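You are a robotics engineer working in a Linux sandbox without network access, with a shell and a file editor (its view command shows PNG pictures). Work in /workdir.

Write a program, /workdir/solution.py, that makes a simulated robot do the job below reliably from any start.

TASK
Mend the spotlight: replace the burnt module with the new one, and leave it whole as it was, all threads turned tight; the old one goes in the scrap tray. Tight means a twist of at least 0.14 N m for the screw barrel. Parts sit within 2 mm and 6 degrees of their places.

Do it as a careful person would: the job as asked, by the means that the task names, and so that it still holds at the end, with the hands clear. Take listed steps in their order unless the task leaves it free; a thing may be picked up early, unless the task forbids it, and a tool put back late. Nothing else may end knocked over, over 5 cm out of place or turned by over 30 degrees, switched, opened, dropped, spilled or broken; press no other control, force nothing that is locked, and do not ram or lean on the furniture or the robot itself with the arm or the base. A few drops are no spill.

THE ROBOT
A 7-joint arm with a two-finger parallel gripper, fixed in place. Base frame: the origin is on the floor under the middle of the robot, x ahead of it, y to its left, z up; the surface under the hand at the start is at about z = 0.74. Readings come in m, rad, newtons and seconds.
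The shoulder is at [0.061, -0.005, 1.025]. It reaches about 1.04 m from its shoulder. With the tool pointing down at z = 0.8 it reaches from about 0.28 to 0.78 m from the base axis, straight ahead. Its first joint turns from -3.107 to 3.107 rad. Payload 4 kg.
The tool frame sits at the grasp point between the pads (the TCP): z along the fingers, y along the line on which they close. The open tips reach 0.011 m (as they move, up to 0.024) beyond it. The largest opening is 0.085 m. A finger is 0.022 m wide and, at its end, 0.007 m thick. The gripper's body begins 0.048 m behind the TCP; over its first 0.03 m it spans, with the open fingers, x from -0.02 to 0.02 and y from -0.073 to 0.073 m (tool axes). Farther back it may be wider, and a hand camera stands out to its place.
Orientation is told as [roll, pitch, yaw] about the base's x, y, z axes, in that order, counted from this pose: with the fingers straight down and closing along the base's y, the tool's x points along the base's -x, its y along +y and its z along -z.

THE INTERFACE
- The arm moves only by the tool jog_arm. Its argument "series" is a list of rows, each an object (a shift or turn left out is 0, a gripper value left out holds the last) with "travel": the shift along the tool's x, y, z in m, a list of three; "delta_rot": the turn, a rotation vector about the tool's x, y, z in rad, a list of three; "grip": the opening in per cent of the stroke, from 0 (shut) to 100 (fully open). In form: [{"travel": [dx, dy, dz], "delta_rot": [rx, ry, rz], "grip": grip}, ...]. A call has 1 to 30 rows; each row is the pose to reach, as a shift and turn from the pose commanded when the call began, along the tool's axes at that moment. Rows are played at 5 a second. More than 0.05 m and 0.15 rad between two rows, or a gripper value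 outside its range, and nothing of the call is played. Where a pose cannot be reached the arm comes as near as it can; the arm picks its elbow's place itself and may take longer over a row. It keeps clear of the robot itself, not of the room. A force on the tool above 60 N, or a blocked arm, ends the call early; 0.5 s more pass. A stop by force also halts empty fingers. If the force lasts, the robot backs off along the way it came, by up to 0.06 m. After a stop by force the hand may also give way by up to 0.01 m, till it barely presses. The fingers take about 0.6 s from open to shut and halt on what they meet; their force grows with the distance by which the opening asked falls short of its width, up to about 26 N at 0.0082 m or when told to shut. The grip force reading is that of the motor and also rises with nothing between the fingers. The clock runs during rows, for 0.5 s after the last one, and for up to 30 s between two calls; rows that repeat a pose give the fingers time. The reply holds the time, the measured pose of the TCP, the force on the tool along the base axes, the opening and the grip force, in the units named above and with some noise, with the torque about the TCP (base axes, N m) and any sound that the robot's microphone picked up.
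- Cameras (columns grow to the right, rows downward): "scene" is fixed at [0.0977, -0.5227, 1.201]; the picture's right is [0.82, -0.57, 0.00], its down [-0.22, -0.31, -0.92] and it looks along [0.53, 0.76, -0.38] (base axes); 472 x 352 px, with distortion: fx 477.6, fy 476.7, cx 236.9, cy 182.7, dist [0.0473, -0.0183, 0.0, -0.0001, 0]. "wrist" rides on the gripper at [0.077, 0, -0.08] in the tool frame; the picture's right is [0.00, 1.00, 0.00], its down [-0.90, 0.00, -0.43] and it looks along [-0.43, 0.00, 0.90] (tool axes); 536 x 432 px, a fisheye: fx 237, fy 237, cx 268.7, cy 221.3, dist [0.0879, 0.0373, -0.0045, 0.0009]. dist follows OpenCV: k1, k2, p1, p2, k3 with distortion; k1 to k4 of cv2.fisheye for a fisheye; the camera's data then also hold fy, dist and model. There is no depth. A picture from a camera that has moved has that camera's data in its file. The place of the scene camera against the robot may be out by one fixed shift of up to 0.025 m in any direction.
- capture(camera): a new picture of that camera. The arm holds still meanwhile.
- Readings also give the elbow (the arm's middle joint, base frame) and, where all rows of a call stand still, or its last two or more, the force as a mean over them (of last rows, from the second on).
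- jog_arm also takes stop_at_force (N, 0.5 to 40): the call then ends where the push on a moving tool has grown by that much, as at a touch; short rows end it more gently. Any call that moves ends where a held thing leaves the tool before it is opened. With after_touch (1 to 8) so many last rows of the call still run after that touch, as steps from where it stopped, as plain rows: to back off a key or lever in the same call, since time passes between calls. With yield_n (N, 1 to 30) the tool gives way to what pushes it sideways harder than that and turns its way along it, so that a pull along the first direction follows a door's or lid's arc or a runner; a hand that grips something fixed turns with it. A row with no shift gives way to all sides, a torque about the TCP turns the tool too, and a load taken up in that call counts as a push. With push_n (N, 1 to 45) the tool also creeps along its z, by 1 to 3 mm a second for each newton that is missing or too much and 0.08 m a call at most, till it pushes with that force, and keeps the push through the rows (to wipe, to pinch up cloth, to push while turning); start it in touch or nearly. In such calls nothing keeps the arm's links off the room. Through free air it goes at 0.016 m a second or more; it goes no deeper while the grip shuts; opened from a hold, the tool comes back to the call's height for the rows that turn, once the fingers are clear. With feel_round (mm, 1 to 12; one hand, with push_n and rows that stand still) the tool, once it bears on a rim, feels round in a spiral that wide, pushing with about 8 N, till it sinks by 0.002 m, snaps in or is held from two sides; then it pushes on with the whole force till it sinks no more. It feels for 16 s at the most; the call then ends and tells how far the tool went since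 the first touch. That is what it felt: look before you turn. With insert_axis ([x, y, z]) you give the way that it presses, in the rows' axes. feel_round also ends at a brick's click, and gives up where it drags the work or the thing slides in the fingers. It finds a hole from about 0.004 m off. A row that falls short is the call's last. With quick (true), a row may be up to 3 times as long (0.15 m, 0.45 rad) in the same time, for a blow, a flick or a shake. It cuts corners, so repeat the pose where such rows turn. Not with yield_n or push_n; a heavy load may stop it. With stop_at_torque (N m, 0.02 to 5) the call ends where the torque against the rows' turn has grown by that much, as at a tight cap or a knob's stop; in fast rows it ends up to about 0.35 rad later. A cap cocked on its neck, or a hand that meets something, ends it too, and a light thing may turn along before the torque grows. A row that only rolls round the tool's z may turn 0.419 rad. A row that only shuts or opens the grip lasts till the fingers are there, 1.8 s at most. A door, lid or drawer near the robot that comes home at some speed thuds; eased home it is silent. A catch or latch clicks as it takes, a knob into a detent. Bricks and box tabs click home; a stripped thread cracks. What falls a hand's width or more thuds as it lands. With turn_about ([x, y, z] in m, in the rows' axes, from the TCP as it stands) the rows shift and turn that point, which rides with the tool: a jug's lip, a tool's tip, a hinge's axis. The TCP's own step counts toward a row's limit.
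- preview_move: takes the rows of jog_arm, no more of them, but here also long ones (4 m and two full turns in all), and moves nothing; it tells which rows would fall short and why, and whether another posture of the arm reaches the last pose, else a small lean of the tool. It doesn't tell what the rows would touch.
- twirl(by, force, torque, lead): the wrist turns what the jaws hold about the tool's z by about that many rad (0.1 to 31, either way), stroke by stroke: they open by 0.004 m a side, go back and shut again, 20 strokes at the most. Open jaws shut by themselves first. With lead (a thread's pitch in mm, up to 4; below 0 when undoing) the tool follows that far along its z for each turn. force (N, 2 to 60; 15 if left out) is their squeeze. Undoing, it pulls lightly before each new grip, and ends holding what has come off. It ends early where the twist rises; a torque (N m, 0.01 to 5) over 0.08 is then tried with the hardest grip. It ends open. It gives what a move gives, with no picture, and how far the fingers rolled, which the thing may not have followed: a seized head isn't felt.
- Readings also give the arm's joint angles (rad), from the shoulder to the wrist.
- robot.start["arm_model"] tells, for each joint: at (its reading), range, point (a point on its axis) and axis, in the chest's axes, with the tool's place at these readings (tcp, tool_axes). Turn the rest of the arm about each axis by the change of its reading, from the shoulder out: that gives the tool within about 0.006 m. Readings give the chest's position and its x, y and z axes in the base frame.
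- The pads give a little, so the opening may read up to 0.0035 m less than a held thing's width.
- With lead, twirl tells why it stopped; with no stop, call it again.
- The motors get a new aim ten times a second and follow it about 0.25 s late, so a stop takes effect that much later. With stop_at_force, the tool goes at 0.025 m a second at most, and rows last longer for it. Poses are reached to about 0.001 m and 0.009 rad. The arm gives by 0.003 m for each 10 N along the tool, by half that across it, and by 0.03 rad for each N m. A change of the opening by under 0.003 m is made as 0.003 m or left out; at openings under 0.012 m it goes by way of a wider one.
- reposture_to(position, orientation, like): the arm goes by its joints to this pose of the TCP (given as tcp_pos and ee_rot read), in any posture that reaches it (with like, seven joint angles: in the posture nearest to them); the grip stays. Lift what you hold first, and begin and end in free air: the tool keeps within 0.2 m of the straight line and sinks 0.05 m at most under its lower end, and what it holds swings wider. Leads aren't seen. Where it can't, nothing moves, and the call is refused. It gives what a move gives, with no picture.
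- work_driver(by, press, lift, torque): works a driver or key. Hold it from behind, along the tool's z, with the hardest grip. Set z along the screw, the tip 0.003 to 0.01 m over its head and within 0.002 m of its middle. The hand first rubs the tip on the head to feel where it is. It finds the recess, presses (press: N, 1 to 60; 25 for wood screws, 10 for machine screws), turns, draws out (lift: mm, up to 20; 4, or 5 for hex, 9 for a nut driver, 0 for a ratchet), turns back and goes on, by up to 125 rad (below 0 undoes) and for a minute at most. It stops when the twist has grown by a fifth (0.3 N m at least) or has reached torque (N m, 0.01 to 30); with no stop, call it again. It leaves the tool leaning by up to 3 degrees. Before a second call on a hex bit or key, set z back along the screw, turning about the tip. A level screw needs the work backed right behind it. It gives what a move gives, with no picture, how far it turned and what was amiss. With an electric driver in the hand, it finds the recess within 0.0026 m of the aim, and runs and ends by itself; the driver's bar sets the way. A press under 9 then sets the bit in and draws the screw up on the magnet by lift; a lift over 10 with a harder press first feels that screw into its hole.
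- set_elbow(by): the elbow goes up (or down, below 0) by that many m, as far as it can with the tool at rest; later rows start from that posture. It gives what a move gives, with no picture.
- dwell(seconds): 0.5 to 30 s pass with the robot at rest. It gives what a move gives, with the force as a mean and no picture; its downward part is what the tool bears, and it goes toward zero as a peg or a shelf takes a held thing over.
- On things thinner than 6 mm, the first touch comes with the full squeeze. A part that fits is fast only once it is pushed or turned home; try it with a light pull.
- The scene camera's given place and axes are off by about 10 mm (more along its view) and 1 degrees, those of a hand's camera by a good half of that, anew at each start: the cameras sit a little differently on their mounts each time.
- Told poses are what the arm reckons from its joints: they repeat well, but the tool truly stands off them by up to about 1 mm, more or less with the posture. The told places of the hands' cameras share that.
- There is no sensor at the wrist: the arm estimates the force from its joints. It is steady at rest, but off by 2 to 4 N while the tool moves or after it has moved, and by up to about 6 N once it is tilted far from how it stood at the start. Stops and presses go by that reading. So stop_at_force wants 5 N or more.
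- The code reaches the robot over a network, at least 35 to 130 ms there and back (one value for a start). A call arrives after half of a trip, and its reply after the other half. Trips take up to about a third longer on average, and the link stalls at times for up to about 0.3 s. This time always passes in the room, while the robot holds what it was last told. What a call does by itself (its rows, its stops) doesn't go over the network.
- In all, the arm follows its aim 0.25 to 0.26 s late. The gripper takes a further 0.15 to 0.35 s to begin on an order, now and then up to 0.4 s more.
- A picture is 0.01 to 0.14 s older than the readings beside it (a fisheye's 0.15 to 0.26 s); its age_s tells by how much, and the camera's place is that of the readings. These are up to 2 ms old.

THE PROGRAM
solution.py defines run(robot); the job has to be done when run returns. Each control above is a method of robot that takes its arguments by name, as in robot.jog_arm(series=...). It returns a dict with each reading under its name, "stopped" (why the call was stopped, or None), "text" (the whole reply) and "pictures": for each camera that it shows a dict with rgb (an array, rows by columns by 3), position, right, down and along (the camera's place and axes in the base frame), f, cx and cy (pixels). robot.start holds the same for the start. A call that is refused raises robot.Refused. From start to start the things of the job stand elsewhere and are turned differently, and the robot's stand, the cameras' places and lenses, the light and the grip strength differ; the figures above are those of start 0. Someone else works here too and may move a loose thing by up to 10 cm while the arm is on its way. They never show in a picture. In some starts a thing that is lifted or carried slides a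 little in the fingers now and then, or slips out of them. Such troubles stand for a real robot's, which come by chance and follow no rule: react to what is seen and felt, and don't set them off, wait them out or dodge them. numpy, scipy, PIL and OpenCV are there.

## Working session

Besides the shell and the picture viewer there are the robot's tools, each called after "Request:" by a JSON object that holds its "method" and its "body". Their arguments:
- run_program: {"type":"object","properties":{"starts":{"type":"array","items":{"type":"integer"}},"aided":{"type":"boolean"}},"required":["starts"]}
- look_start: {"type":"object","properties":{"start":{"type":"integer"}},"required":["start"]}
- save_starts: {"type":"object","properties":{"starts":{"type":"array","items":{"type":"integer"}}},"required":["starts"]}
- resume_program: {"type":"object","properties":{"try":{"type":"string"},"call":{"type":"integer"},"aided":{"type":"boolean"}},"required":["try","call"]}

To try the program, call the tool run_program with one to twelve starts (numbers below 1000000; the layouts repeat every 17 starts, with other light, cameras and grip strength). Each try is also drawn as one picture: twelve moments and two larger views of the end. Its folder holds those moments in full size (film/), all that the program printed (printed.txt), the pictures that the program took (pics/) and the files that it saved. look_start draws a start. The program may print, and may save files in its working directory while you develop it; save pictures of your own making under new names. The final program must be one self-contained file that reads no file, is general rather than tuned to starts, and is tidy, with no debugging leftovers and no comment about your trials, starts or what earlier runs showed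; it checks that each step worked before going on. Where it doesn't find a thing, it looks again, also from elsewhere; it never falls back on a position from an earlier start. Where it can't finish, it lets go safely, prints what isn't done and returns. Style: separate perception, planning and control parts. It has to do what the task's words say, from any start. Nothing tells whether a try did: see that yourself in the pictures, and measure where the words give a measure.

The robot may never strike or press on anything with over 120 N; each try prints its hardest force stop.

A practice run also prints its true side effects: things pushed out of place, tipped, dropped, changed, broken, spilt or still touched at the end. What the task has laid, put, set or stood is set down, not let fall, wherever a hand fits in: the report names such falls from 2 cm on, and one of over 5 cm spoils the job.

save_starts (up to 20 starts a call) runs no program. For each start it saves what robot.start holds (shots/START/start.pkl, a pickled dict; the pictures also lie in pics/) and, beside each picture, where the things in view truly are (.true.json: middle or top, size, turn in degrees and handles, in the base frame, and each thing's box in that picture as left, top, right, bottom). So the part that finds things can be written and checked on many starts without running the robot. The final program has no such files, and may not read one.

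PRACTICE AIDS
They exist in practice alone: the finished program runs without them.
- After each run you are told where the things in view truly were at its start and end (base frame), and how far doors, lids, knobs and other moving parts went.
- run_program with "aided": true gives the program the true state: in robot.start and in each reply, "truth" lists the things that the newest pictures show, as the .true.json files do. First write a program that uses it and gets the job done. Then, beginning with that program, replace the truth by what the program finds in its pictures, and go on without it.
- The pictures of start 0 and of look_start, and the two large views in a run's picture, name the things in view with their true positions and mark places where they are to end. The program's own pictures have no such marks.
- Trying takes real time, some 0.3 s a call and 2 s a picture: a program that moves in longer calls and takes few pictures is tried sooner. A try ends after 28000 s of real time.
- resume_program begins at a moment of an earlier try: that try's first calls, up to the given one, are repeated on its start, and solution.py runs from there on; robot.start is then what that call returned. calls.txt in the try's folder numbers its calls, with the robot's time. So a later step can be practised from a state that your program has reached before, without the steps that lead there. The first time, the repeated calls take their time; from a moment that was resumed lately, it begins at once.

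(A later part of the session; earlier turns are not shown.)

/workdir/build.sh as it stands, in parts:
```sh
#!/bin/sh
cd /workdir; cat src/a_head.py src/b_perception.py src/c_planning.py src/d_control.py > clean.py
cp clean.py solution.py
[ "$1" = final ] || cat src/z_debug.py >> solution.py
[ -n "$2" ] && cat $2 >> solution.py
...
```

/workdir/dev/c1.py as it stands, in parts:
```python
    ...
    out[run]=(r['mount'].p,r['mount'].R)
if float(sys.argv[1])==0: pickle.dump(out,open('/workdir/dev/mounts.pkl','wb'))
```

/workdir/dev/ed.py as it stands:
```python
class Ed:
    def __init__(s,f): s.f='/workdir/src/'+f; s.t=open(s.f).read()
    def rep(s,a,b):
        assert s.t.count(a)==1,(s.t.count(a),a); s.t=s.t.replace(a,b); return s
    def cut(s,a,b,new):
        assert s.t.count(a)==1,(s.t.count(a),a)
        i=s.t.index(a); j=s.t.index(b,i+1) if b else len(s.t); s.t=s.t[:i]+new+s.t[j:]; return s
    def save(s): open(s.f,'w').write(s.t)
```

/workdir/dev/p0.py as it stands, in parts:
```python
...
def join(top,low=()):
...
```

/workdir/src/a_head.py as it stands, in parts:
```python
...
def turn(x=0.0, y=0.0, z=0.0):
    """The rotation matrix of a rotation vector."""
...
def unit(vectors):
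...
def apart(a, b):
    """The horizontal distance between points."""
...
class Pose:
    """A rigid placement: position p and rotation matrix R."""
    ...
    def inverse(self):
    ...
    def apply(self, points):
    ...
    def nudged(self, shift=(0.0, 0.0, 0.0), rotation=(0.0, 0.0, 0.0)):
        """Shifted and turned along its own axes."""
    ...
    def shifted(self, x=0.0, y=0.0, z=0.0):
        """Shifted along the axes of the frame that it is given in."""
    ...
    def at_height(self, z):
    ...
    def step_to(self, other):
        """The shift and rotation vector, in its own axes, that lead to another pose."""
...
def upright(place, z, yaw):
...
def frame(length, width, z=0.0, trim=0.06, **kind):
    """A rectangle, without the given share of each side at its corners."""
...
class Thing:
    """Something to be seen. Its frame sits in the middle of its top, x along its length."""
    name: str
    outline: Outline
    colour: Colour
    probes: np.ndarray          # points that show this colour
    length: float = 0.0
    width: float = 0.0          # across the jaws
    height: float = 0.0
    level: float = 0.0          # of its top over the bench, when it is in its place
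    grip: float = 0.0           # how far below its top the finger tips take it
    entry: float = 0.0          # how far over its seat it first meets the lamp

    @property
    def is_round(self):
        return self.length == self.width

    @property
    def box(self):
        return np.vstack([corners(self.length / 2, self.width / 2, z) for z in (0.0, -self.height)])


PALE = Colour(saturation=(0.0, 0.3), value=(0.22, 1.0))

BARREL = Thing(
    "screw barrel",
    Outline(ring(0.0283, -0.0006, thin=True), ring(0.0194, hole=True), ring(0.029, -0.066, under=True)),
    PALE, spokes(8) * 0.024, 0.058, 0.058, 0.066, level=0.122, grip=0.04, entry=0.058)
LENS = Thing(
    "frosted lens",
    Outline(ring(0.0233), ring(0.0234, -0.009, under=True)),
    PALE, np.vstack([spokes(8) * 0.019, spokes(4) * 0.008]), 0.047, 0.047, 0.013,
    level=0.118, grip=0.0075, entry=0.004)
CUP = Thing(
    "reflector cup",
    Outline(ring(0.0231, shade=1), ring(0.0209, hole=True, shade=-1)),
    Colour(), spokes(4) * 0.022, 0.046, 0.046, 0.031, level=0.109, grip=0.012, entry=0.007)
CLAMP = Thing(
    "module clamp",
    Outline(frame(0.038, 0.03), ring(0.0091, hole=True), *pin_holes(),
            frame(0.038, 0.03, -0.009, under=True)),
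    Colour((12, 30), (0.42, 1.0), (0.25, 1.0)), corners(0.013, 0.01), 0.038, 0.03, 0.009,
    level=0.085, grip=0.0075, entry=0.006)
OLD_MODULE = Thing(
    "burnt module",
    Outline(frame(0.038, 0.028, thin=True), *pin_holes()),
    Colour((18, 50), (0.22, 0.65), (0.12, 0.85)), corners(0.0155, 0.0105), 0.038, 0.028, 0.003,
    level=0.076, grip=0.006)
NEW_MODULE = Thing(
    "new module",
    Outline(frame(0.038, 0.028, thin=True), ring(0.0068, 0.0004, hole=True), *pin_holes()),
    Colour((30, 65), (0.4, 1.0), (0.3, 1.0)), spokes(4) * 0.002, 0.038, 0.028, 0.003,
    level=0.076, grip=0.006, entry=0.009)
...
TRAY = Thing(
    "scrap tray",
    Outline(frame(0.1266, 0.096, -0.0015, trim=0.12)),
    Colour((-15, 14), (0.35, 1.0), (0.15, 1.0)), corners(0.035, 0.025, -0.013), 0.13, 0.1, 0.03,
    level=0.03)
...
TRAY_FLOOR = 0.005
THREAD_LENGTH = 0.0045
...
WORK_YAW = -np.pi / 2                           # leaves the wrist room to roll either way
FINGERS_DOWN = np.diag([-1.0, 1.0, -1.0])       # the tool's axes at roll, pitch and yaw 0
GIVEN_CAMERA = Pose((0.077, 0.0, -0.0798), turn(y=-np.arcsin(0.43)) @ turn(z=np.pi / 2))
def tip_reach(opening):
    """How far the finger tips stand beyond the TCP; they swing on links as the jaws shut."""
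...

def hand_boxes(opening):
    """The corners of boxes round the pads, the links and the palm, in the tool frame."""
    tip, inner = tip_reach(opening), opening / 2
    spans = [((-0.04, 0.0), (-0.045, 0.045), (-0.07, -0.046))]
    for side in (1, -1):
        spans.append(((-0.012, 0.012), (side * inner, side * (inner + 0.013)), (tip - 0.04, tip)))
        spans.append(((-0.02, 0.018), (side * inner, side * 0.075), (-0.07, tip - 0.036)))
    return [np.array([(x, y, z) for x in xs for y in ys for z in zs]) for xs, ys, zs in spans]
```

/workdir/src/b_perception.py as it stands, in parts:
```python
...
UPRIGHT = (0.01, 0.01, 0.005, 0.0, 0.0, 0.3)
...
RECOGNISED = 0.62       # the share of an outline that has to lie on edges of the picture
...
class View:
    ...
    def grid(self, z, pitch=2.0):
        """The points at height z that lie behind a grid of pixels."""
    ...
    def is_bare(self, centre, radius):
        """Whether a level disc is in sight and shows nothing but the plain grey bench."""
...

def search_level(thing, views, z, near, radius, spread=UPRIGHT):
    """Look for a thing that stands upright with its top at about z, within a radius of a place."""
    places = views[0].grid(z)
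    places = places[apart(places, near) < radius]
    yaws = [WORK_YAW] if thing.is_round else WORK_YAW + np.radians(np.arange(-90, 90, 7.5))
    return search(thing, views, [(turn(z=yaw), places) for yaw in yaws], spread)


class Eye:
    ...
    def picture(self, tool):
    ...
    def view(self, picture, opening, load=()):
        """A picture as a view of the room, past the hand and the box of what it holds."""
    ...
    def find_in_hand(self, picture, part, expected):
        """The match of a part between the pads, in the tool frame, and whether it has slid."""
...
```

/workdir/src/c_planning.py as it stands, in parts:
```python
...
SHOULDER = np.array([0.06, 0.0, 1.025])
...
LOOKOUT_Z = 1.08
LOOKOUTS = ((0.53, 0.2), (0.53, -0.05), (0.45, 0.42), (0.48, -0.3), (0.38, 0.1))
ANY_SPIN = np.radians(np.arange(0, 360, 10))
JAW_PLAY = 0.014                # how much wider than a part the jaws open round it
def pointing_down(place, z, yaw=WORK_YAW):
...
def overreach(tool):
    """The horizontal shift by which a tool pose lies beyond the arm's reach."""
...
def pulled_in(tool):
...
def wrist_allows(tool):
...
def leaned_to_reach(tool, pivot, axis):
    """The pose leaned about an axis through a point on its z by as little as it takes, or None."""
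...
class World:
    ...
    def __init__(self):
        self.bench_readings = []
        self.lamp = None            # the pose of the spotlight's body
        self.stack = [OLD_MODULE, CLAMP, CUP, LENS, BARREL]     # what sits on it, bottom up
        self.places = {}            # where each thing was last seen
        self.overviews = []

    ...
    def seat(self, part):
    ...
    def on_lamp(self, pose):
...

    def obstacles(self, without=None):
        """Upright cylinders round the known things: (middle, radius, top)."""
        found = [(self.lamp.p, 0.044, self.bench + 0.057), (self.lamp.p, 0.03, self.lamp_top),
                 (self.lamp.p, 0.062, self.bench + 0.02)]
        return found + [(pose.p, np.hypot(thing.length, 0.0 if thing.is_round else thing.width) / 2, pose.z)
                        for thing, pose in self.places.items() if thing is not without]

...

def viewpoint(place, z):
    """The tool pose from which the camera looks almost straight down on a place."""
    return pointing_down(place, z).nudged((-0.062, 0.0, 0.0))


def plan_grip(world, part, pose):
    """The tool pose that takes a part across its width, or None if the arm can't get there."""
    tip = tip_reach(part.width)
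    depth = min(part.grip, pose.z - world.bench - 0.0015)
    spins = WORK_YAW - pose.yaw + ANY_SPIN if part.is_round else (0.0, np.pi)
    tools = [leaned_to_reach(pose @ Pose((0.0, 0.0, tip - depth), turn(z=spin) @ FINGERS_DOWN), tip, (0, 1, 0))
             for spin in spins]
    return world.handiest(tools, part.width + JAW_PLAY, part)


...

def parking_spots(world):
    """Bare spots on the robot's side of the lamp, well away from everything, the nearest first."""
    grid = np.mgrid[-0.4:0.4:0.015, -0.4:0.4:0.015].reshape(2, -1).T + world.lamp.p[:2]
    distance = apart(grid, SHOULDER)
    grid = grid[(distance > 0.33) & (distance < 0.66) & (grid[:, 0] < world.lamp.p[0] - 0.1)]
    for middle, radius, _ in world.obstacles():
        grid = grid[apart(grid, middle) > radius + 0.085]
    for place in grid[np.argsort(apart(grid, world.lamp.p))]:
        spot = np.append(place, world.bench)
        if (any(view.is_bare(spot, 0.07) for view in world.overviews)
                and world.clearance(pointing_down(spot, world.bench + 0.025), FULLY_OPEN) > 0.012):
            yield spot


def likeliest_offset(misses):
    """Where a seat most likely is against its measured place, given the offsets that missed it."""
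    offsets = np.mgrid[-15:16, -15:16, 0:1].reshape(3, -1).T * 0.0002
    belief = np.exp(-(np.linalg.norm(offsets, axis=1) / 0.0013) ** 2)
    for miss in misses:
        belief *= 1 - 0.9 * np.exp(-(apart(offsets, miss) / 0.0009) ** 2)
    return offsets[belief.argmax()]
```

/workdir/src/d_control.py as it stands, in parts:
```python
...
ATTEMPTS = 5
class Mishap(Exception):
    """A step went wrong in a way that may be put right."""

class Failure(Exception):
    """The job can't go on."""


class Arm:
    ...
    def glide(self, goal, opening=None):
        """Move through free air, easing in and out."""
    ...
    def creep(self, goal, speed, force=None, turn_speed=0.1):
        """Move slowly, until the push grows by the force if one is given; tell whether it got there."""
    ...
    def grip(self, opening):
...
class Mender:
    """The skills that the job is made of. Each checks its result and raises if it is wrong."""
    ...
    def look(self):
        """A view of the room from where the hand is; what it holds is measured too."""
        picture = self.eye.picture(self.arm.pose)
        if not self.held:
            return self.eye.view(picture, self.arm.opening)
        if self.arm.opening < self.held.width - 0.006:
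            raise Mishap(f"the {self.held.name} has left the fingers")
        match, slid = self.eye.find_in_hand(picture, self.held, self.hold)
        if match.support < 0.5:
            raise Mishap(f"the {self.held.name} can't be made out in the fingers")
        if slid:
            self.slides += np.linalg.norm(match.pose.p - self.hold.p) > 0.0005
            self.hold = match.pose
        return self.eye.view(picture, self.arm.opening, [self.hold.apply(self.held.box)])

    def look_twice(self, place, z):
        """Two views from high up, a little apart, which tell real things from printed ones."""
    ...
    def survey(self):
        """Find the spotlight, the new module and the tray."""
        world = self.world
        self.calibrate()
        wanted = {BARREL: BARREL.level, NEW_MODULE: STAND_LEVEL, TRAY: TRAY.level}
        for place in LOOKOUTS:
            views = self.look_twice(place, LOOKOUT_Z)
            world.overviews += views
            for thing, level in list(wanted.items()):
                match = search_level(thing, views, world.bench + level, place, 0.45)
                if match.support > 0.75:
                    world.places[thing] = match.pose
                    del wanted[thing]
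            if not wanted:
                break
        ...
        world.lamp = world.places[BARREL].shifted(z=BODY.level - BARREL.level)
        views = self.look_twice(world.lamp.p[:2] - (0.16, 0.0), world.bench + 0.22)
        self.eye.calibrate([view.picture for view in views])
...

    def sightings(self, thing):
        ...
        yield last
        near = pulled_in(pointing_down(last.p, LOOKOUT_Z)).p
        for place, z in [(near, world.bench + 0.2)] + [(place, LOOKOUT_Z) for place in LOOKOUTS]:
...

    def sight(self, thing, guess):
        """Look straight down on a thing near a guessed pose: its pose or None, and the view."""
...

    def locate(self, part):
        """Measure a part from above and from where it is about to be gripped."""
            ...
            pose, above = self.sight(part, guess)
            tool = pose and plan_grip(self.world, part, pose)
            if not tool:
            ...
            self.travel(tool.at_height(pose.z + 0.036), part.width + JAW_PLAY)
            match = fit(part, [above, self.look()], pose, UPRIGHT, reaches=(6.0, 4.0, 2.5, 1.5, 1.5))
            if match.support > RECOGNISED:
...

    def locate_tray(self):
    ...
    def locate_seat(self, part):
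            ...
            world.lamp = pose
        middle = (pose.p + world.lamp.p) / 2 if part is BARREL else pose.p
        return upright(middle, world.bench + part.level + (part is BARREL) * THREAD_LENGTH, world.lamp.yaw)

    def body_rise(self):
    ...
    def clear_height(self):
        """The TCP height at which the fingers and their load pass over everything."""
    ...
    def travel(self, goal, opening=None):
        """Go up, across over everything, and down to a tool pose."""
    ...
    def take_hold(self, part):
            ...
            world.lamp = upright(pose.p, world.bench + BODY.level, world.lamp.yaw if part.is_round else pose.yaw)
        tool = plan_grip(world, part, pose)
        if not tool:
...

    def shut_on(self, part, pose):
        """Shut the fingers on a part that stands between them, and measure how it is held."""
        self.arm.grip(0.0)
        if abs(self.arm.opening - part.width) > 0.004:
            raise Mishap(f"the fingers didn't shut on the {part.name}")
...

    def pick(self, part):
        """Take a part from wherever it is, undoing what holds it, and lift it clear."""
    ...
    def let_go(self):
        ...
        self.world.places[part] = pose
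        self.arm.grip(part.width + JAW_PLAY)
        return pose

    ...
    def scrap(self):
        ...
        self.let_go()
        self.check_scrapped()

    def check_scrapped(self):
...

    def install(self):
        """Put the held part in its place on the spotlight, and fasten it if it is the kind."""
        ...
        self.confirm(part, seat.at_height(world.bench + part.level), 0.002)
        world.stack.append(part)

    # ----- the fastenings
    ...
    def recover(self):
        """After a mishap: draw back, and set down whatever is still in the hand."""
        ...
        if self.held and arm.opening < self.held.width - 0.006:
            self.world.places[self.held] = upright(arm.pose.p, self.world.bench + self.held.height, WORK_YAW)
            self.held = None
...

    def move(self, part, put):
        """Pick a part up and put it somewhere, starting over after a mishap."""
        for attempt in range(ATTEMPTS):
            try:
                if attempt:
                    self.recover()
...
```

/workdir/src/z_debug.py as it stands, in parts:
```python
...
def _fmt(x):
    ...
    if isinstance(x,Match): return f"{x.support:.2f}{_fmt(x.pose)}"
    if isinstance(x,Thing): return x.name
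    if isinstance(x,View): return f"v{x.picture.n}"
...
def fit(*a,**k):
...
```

```bash
cd /workdir && git init -q 2>/dev/null; printf 'runs/\nv/\nshots/\n__pycache__/\n*.pkl\n' > .gitignore; git add -A src dev build.sh >/dev/null 2>&1; git commit -qm a 2>&1 | tail -1; cp -r src src_022; python3 - <<'E'
import sys; sys.path.insert(0,'/workdir/dev')
from ed import Ed
e=Ed('a_head.py')
e.rep('trim=0.12))','trim=0.12, shade=-1))')
e.rep('''for z in (0.0, -self.height)])
''','''for z in (0.0, -self.height)])

    def span(self, hold):
        """Its size across the jaws, given its pose in the tool frame."""
        return self.length if abs(hold.R[1, 0]) > 0.7 else self.width
''').rep("    width: float = 0.0          # across the jaws\n","    width: float = 0.0\n").save()

e=Ed('b_perception.py')
e.cut('def search_level','    yaws =','''def search_level(thing, views, z, near, radius, spread=UPRIGHT, taken=()):
    """Look for a thing that stands upright with its top at about z, within a radius of a place."""
    places = views[0].grid(z)
    places = places[apart(places, near) < radius]
    for place in taken:
        places = places[apart(places, place) > 0.025]
''').save()

e=Ed('c_planning.py')
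e.rep('''        self.stack = [''','''        self.stand = None           # where the new module was found
        self.stack = [''')
e.cut('    def obstacles','def viewpoint','''    def obstacles(self, besides=()):
        """Upright cylinders (middle, radius, top) round the known things, but those at some places."""
        found = [(self.lamp.p, 0.062, self.bench + 0.02), (self.lamp.p, 0.044, self.bench + 0.057),
                 (self.lamp.p, 0.03, self.lamp_top), (self.stand.p, 0.035, self.stand.z)]
        found += [(pose.p, np.hypot(thing.length, 0.0 if thing.is_round else thing.width) / 2, pose.z)
                  for thing, pose in self.places.items()]
        return [entry for entry in found if all(apart(entry[0], place) > 0.012 for place in besides)]

    def clearance(self, grasp, besides=()):
        """The least gap between the hand with its camera and the things round a grasped part."""
        finger = (0.0, grasp.opening / 2 + 0.008, tip_reach(grasp.opening) - 0.01)
        balls = [(finger, 0.012), ((0.0, grasp.opening / 2 + 0.02, -0.03), 0.02), ((0.0, 0.055, -0.06), 0.025)]
        balls += [(np.multiply(centre, (1, -1, 1)), size) for centre, size in balls]
        balls += [(GIVEN_CAMERA.p, 0.03), ((0.0, 0.0, -0.095), 0.045)]
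        return min(max(apart(point, middle) - radius, point[2] - top) - size
                   for centre, size in balls for point in [grasp.tool.apply(np.array(centre))]
                   for middle, radius, top in self.obstacles([grasp.pose.p, *besides]))


@dataclass
class Grasp:
    """A part at a pose, with the tool that takes or holds it there."""
    part: Thing
    tool: Pose
    hold: Pose      # the part in the tool frame

    @property
    def pose(self):
        return self.tool @ self.hold

    @property
    def opening(self):
        return self.part.span(self.hold) + JAW_PLAY


def handiest(world, grasps, besides=()):
    """Of some grasps, the one with room round it that is nearest to the usual attitude, or None."""
    def cost(grasp):
        cramped = max(0.0, 0.008 - world.clearance(grasp, besides))
        swing = np.linalg.norm(grasp.tool.step_to(pointing_down(grasp.tool.p, grasp.tool.z))[1])
        crosswise = grasp.part.span(grasp.hold) != grasp.part.width
        return 600 * cramped + swing + 2 * crosswise + 3 * (np.pi - grasp.tool.tilt)
    return min((grasp for grasp in grasps if wrist_allows(grasp.tool)), key=cost, default=None)


''')
e.cut('def plan_grip','def parking_spots','''def plan_grip(world, part, pose, besides=()):
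    """The grasp that takes a part from above, or None if the arm can't get there."""
    grasps = []
    for spin in WORK_YAW - pose.yaw + ANY_SPIN if part.is_round else ANY_SPIN[::9]:
        attitude = Pose(R=turn(z=spin) @ FINGERS_DOWN)
        tip = tip_reach(part.span(attitude.inverse()))
        tool = leaned_to_reach(pose @ attitude.shifted(z=tip - part.grip), tip, (0, 1, 0))
        if tool:
            grasps.append(Grasp(part, tool, tool.inverse() @ pose))
    return handiest(world, grasps, besides)


def part_in_the_way(world, grasp):
    """A taller part on the bench that has to make room for a grasp, or None."""
    if world.clearance(grasp) > 0.003:
        return None
    for other, pose in sorted(world.places.items(), key=lambda entry: apart(entry[1].p, grasp.pose.p)):
        if other.is_round and pose.z > grasp.pose.z + 0.002 and not world.on_lamp(pose):
            freed = plan_grip(world, grasp.part, grasp.pose, [pose.p])
            if world.clearance(freed, [pose.p]) > world.clearance(grasp) + 0.002:
                return other
    return None


def plan_setting(world, part, hold, goal, spins):
    """The pose for a held part, turned about the vertical by one of the spins to suit the arm."""
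    tools = [goal.nudged(rotation=(0.0, 0.0, spin)) @ hold.inverse() for spin in spins]
    grasp = handiest(world, [Grasp(part, tool, hold) for tool in tools
                             if not overreach(tool.shifted(z=part.entry + 0.015)).any()])
    return grasp and grasp.pose


def plan_scrapping(world, hold):
    """The pose for the held old module on the middle of the tray's floor."""
    tray = world.places[TRAY]
    sideways = unit(np.cross(tray.p - SHOULDER, (0.0, 0.0, 1.0)))
    tools = [upright(tray.p, world.bench + TRAY_FLOOR + OLD_MODULE.height, yaw) @ hold.inverse()
             for yaw in WORK_YAW + ANY_SPIN]
    tools = [leaned_to_reach(tool, hold.z, sideways @ tool.R) for tool in tools]
    grasp = handiest(world, [Grasp(OLD_MODULE, tool, hold) for tool in tools if tool])
    return grasp and grasp.pose


''')
e.cut('        if (any(view.is_bare','def likeliest','''        if any(view.is_bare(spot, 0.07) for view in world.overviews):
            yield spot


''')
e.save()

e=Ed('d_control.py')
e.rep('''class Failure(Exception):''','''class Blocked(Mishap):
    """A part has to be moved aside first."""

    def __init__(self, part):
        super().__init__(f"the {part.name} is in the way")
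        self.part = part


class Failure(Exception):''')
e.rep("self.arm.opening < self.held.width - 0.006:\n            raise","self.arm.opening < self.held.span(self.hold) - 0.006:\n            raise")
e.rep("arm.opening < self.held.width - 0.006:","arm.opening < self.held.span(self.hold) - 0.006:")
e.rep("self.world.places[self.held] = upright(arm.pose.p, self.world.bench + self.held.height, WORK_YAW)","self.world.places[self.held] = upright(arm.pose.p, self.world.skyline + self.held.height, WORK_YAW)")
e.rep("world.places[thing] = match.pose\n","world.places[thing] = match.pose.at_height(world.bench + level)\n")
e.rep("        views = self.look_twice(world.lamp.p[:2]","        world.stand = world.places[NEW_MODULE]\n        views = self.look_twice(world.lamp.p[:2]")
e.cut('        near = pulled_in(pointing_down(last.p','    def sight(','''        taken = [pose.p for other, pose in world.places.items() if other not in (thing, TRAY)]
        near = pulled_in(pointing_down(last.p, LOOKOUT_Z)).p
        for place, z in [(near, world.bench + 0.22)] + [(place, LOOKOUT_Z) for place in LOOKOUTS]:
            views = self.look_twice(place, z)
            for ground in (world.bench, world.stand.z - NEW_MODULE.height):
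                match = search_level(thing, views, ground + thing.height, last.p, 0.3, taken=taken)
                if match.support > 0.75:
                    yield match.pose.at_height(ground + thing.height)
            if thing is not TRAY and apart(last.p, world.lamp.p) < 0.04:
                yield world.seat(thing)

''')
e.cut('            tool = pose and plan_grip','            match = fit(part, [above','''            grasp = pose and plan_grip(self.world, part, pose)
            if not grasp:
                continue
            self.world.places[part] = pose
            other = part_in_the_way(self.world, grasp)
            if other:
                raise Blocked(other)
            self.travel(grasp.tool.at_height(pose.z + 0.036), grasp.opening)
''')
e.rep('''        middle = (pose.p + world.lamp.p) / 2 if part is BARREL else pose.p
        return upright(middle, world.bench + part.level + (part is BARREL) * THREAD_LENGTH, world.lamp.yaw)
''','''        earlier = world.lamp if part in (NEW_MODULE, BARREL) else world.places[world.stack[-1]]
        level = part.level + (THREAD_LENGTH if part is BARREL else 0.0)
        return upright((pose.p + earlier.p) / 2, world.bench + level, world.lamp.yaw)
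''')
e.cut('        tool = plan_grip(world, part, pose)','    def shut_on','''        grasp = plan_grip(world, part, pose)
        if not grasp:
            raise Failure(f"the {part.name} is out of reach")
        over = grasp.tool.at_height(pose.z + 0.03)
        if np.linalg.norm(arm.aim.step_to(over)[1]) < 0.1:
            arm.glide(over)
        else:
            self.travel(over, grasp.opening)
        if not arm.creep(grasp.tool, 0.025, force=8.0) and arm.pose.z > grasp.tool.z + 0.004:
            raise Mishap(f"the fingers met something on their way to the {part.name}")
        return pose

''')
e.cut('        if abs(self.arm.opening - part.width) > 0.004:','        if match.support < 0.5:','''        picture = self.eye.picture(self.arm.pose)
        expected = squared_by_pads(part, picture.tool.inverse() @ pose)
        if abs(self.arm.opening - part.span(expected)) > 0.004:
            raise Mishap(f"the fingers didn't shut on the {part.name}")
        match, _ = self.eye.find_in_hand(picture, part, expected)
''')
e.rep("self.arm.grip(part.width + JAW_PLAY)","self.arm.grip(part.span(self.hold) + JAW_PLAY)")
e.cut('        self.check_scrapped()\n','    def install','''        if not self.is_scrapped():
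            raise Mishap("the burnt module doesn't show in the scrap tray")

    def is_scrapped(self):
        tray, z = self.locate_tray(), self.world.bench + TRAY_FLOOR + OLD_MODULE.height
        match = search_level(OLD_MODULE, [self.look()], z, tray.p, 0.06)
        inside = np.abs(tray.inverse().apply(match.pose.p)[:2]) < (TRAY.length / 2, TRAY.width / 2)
        return match.support > RECOGNISED and inside.all()

''')
e.rep('''        world.stack.append(part)
''','''        if part is BARREL and self.locate(BARREL).z > world.bench_readings[0] + BARREL.level + 0.0015:
            raise Mishap("the screw barrel stands higher than it did")
        world.stack.append(part)
''')
e.cut('        for attempt in range(ATTEMPTS):\n            try:\n                if attempt',None,'''        mishap = None
        for _ in range(ATTEMPTS):
            try:
                if isinstance(mishap, Blocked):
                    self.move(mishap.part, self.park)
                elif mishap:
                    self.recover()
                self.pick(part)
                put()
                return
            except Mishap as trouble:
                print(f"Trying again: {trouble}.")
                mishap = trouble
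        raise Failure(f"the {part.name} couldn't be moved in {ATTEMPTS} attempts")

    def recheck_tray(self):
        if not self.is_scrapped():
            self.move(OLD_MODULE, self.scrap)

    def withdraw(self):
        """Take the hand up and away from the work."""
        self.arm.glide(self.arm.aim.at_height(max(self.arm.aim.z, self.clear_height() + 0.03)))
        self.arm.glide(pointing_down(LOOKOUTS[0], LOOKOUT_Z - 0.08))

    def give_up(self):
        """Leave things safe: nothing in the hand, and the hand clear."""
        for step in (self.recover, self.withdraw):
            try:
                step()
            except (Mishap, Failure, self.arm.robot.Refused) as trouble:
                print(f"While letting go: {trouble}.")


def run(robot):
    mender = Mender(robot)
    steps = [("find the spotlight, the new module and the scrap tray", mender.survey, ())]
    steps += [(f"take off the {part.name}", mender.move, (part, mender.park))
              for part in (BARREL, LENS, CUP, CLAMP)]
    steps += [("put the burnt module in the scrap tray", mender.move, (OLD_MODULE, mender.scrap))]
    steps += [(f"fit the {part.name}", mender.move, (part, mender.install))
              for part in (NEW_MODULE, CLAMP, CUP, LENS, BARREL)]
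    steps += [("check the scrap tray", mender.recheck_tray, ()), ("take the hand away", mender.withdraw, ())]
    for index, (_, step, arguments) in enumerate(steps):
        try:
            step(*arguments)
        except (Mishap, Failure, robot.Refused) as trouble:
            print(f"Stopping: {trouble}.")
            mender.give_up()
            print("Not done: " + "; ".join(name for name, _, _ in steps[index:]) + ".")
            return
    print("The spotlight is mended and tight, and the burnt module is in the scrap tray.")
''')
e.save()
Ed('a_head.py').rep('''def hand_boxes''','''def squared_by_pads(part, hold):
    """Where a part goes, in the tool frame, as the pads shut on it: centred, and square to them."""
    axis = hold.R[:, 2]
    rotation = turn(y=np.arctan2(-axis[0], -axis[2])) @ FINGERS_DOWN
    quarters = 0 if part.is_round else round(Pose(R=rotation.T @ hold.R).yaw / (np.pi / 2))
    return Pose(hold.p * (1, 0, 1), rotation @ turn(z=quarters * np.pi / 2))


def hand_boxes''').save()
Ed('z_debug.py').rep("    if isinstance(x,Thing)","    if isinstance(x,Grasp): return _fmt(x.tool)+f' o{x.opening*1000:.0f}'\n    if isinstance(x,Thing)").save()
E
./build.sh
```

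```text
bash: line 91: git: command not found
1364 solution.py
```

```bash
cd /workdir && ls && wc -l src/*.py solution.py && cat build.sh && cat src/a_head.py
```

```text
__pycache__
build.sh
clean.py
dev
pics
runs
shots
solution.py
src
src_022
start0
v
   263 src/a_head.py
   270 src/b_perception.py
   191 src/c_planning.py
   568 src/d_control.py
    72 src/z_debug.py
  1364 solution.py
  2728 total
#!/bin/sh
cd /workdir; cat src/a_head.py src/b_perception.py src/c_planning.py src/d_control.py > clean.py
cp clean.py solution.py
[ "$1" = final ] || cat src/z_debug.py >> solution.py
[ -n "$2" ] && cat $2 >> solution.py
python3 -m py_compile solution.py && wc -l solution.py
"""Mend the spotlight: take it apart, swap the burnt module for the new one, and rebuild it.

The file has five parts: geometry, descriptions of the things and the hand, perception (edge
models fitted to wrist pictures), planning (where to look, grip and park), and control (arm
motions, checked skills and the job itself). Units are metres, radians, newtons and seconds.
"""
from dataclasses import dataclass

import cv2
import numpy as np
from scipy.spatial.transform import Rotation


# =================================================================================================
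# Geometry
# =================================================================================================

def turn(x=0.0, y=0.0, z=0.0):
    """The rotation matrix of a rotation vector."""
    return cv2.Rodrigues(np.array([x, y, z], float))[0]


def unit(vectors):
    return vectors / (np.linalg.norm(vectors, axis=-1, keepdims=True) + 1e-12)


def apart(a, b):
    """The horizontal distance between points."""
    return np.linalg.norm(np.asarray(a)[..., :2] - np.asarray(b)[..., :2], axis=-1)


class Pose:
    """A rigid placement: position p and rotation matrix R."""

    def __init__(self, p=(0.0, 0.0, 0.0), R=np.eye(3)):
        self.p = np.array(p, float)
        self.R = np.array(R, float)

    def __matmul__(self, other):
        return Pose(self.apply(other.p), self.R @ other.R)

    def inverse(self):
        return Pose(-self.R.T @ self.p, self.R.T)

    def apply(self, points):
        return points @ self.R.T + self.p

    def nudged(self, shift=(0.0, 0.0, 0.0), rotation=(0.0, 0.0, 0.0)):
        """Shifted and turned along its own axes."""
        return self @ Pose(shift, turn(*rotation))

    def shifted(self, x=0.0, y=0.0, z=0.0):
        """Shifted along the axes of the frame that it is given in."""
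        return Pose(self.p + (x, y, z), self.R)

    def at_height(self, z):
        return self.shifted(z=z - self.z)

    def step_to(self, other):
        """The shift and rotation vector, in its own axes, that lead to another pose."""
        step = self.inverse() @ other
        return step.p, Rotation.from_matrix(step.R).as_rotvec()

    @property
    def z(self):
        return self.p[2]

    @property
    def yaw(self):
        return np.arctan2(-self.R[0, 1], self.R[1, 1])

    @property
    def tilt(self):
        return np.arccos(np.clip(self.R[2, 2], -1.0, 1.0))


def upright(place, z, yaw):
    return Pose((place[0], place[1], z), turn(z=yaw))


# =================================================================================================
# The things and the hand
# =================================================================================================

class Outline:
    """Points on the edges of a solid.

    Each has a tangent, the normals of the two faces that meet there, and a shade: 1 where the
    inner side is known to be the lighter one, -1 for the outer side, 0 if it can be either.
    """

    def __init__(self, *pieces):
        self.points, self.tangents, self.faces, self.shades = map(np.concatenate, zip(*pieces))


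def level_edge(points, outward, hole=False, thin=False, under=False, shade=0):
    """A piece of outline where a top face (or an underside) meets a wall.

    The edge of a thin plate counts only where its wall is out of sight, for the two edges of
    that wall can't be told apart.
    """
    cap = np.tile([0.0, 0.0, -1.0 if under else 1.0], (len(points), 1))
    faces = [0.45 * cap - outward] * 2 if thin else [cap, cap if hole else outward]
    return points, np.cross(cap, outward), np.stack(faces, axis=1), np.full(len(points), shade)


def spokes(count):
    angles = np.arange(count) * 2 * np.pi / count
    return np.column_stack([np.cos(angles), np.sin(angles), np.zeros(count)])


def corners(x, y, z=0.0):
    return np.array([[x, y, z], [-x, y, z], [-x, -y, z], [x, -y, z]])


def ring(radius, z=0.0, x=0.0, **kind):
    outward = spokes(int(np.clip(radius * 3500, 12, 64)))
    return level_edge(outward * radius + (x, 0.0, z), outward, **kind)


def frame(length, width, z=0.0, trim=0.06, **kind):
    """A rectangle, without the given share of each side at its corners."""
    ends = corners(length / 2, width / 2, z)
    shares = np.linspace(trim, 1 - trim, 14)[:, None]
    points = np.vstack([a + (b - a) * shares for a, b in zip(ends, np.roll(ends, -1, axis=0))])
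    return level_edge(points, np.repeat(np.roll(spokes(4), -1, axis=0), len(shares), axis=0), **kind)


def pin_holes(z=0.0, under=False):
    return [ring(0.002, z, x, hole=True, under=under) for x in (0.014, -0.014)]


def stroke(start, end, count):
    """A straight piece of outline that is seen from every side."""
    tangent = unit(np.subtract(end, start))
    return (np.linspace(start, end, count), np.tile(tangent, (count, 1)),
            np.tile([[1.0, 0.0, 0.0], [-1.0, 0.0, 0.0]], (count, 1, 1)), np.zeros(count))


@dataclass(frozen=True)
class Colour:
    """Ranges of hue (degrees, -90 to 270), saturation and value."""
    hue: tuple = (-90, 270)
    saturation: tuple = (0.0, 1.0)
    value: tuple = (0.0, 1.0)


@dataclass(frozen=True, eq=False)
class Thing:
    """Something to be seen. Its frame sits in the middle of its top, x along its length."""
    name: str
    outline: Outline
    colour: Colour
    probes: np.ndarray          # points that show this colour
    length: float = 0.0
    width: float = 0.0
    height: float = 0.0
    level: float = 0.0          # of its top over the bench, when it is in its place
    grip: float = 0.0           # how far below its top the finger tips take it
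    entry: float = 0.0          # how far over its seat it first meets the lamp

    @property
    def is_round(self):
        return self.length == self.width

    @property
    def box(self):
        return np.vstack([corners(self.length / 2, self.width / 2, z) for z in (0.0, -self.height)])

    def span(self, hold):
        """Its size across the jaws, given its pose in the tool frame."""
        return self.length if abs(hold.R[1, 0]) > 0.7 else self.width


PALE = Colour(saturation=(0.0, 0.3), value=(0.22, 1.0))

BARREL = Thing(
    "screw barrel",
    Outline(ring(0.0283, -0.0006, thin=True), ring(0.0194, hole=True), ring(0.029, -0.066, under=True)),
    PALE, spokes(8) * 0.024, 0.058, 0.058, 0.066, level=0.122, grip=0.04, entry=0.058)
LENS = Thing(
    "frosted lens",
    Outline(ring(0.0233), ring(0.0234, -0.009, under=True)),
    PALE, np.vstack([spokes(8) * 0.019, spokes(4) * 0.008]), 0.047, 0.047, 0.013,
    level=0.118, grip=0.0075, entry=0.004)
CUP = Thing(
    "reflector cup",
    Outline(ring(0.0231, shade=1), ring(0.0209, hole=True, shade=-1)),
    Colour(), spokes(4) * 0.022, 0.046, 0.046, 0.031, level=0.109, grip=0.012, entry=0.007)
CLAMP = Thing(
    "module clamp",
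    Outline(frame(0.038, 0.03), ring(0.0091, hole=True), *pin_holes(),
            frame(0.038, 0.03, -0.009, under=True)),
    Colour((12, 30), (0.42, 1.0), (0.25, 1.0)), corners(0.013, 0.01), 0.038, 0.03, 0.009,
    level=0.085, grip=0.0075, entry=0.006)
OLD_MODULE = Thing(
    "burnt module",
    Outline(frame(0.038, 0.028, thin=True), *pin_holes()),
    Colour((18, 50), (0.22, 0.65), (0.12, 0.85)), corners(0.0155, 0.0105), 0.038, 0.028, 0.003,
    level=0.076, grip=0.006)
NEW_MODULE = Thing(
    "new module",
    Outline(frame(0.038, 0.028, thin=True), ring(0.0068, 0.0004, hole=True), *pin_holes()),
    Colour((30, 65), (0.4, 1.0), (0.3, 1.0)), spokes(4) * 0.002, 0.038, 0.028, 0.003,
    level=0.076, grip=0.006, entry=0.009)
BODY = Thing(
    "spotlight body",
    Outline(ring(0.0242, shade=1), frame(0.061, 0.061, -0.0072, trim=0.1)),
    Colour(), corners(0.025, 0.025, -0.007), 0.062, 0.062, 0.058, level=0.0635)
BLOCK = Thing(
    "body's block", Outline(frame(0.061, 0.061, -0.0072, shade=-1)), BODY.colour, BODY.probes)
TRAY = Thing(
    "scrap tray",
    Outline(frame(0.1266, 0.096, -0.0015, trim=0.12, shade=-1)),
    Colour((-15, 14), (0.35, 1.0), (0.15, 1.0)), corners(0.035, 0.025, -0.013), 0.13, 0.1, 0.03,
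    level=0.03)

STAND_LEVEL = 0.021     # the top of the new module over the bench, on its stand
PIN_LEVEL = 0.082
TRAY_FLOOR = 0.005
THREAD_LENGTH = 0.0045
THREAD_ANGLE = 6 * np.pi

# The silhouette of the fully opened pads, in the tool frame.
FINGERS = Thing(
    "fingers",
    Outline(*[stroke(np.multiply(start, (1, side, 1)), np.multiply(end, (1, side, 1)), count)
              for side in (1, -1) for start, end, count in (
                  ((0.00983, 0.04406, 0.00927), (0.01034, 0.04782, 0.00880), 8),
                  ((0.01095, 0.04921, 0.00697), (0.01062, 0.04957, 0.00108), 6),
                  ((0.00571, 0.04292, 0.01171), (-0.00643, 0.04280, 0.01146), 10),
                  ((-0.01104, 0.04276, 0.00325), (-0.01060, 0.04252, -0.02004), 16))]),
    Colour(value=(0.0, 0.3)), np.vstack([corners(0.004, 0.043, z) for z in (0.004, -0.012)]))

FULLY_OPEN = 0.085
WORK_YAW = -np.pi / 2                           # leaves the wrist room to roll either way
FINGERS_DOWN = np.diag([-1.0, 1.0, -1.0])       # the tool's axes at roll, pitch and yaw 0
GIVEN_CAMERA = Pose((0.077, 0.0, -0.0798), turn(y=-np.arcsin(0.43)) @ turn(z=np.pi / 2))


def tip_reach(opening):
    """How far the finger tips stand beyond the TCP; they swing on links as the jaws shut."""
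    return np.sqrt(0.0575 ** 2 - (opening / 2 - 0.0055) ** 2) - 0.033


def squared_by_pads(part, hold):
    """Where a part goes, in the tool frame, as the pads shut on it: centred, and square to them."""
    axis = hold.R[:, 2]
    rotation = turn(y=np.arctan2(-axis[0], -axis[2])) @ FINGERS_DOWN
    quarters = 0 if part.is_round else round(Pose(R=rotation.T @ hold.R).yaw / (np.pi / 2))
    return Pose(hold.p * (1, 0, 1), rotation @ turn(z=quarters * np.pi / 2))


def hand_boxes(opening):
    """The corners of boxes round the pads, the links and the palm, in the tool frame."""
    tip, inner = tip_reach(opening), opening / 2
    spans = [((-0.04, 0.0), (-0.045, 0.045), (-0.07, -0.046))]
    for side in (1, -1):
        spans.append(((-0.012, 0.012), (side * inner, side * (inner + 0.013)), (tip - 0.04, tip)))
        spans.append(((-0.02, 0.018), (side * inner, side * 0.075), (-0.07, tip - 0.036)))
    return [np.array([(x, y, z) for x in xs for y in ys for z in zs]) for xs, ys, zs in spans]
```

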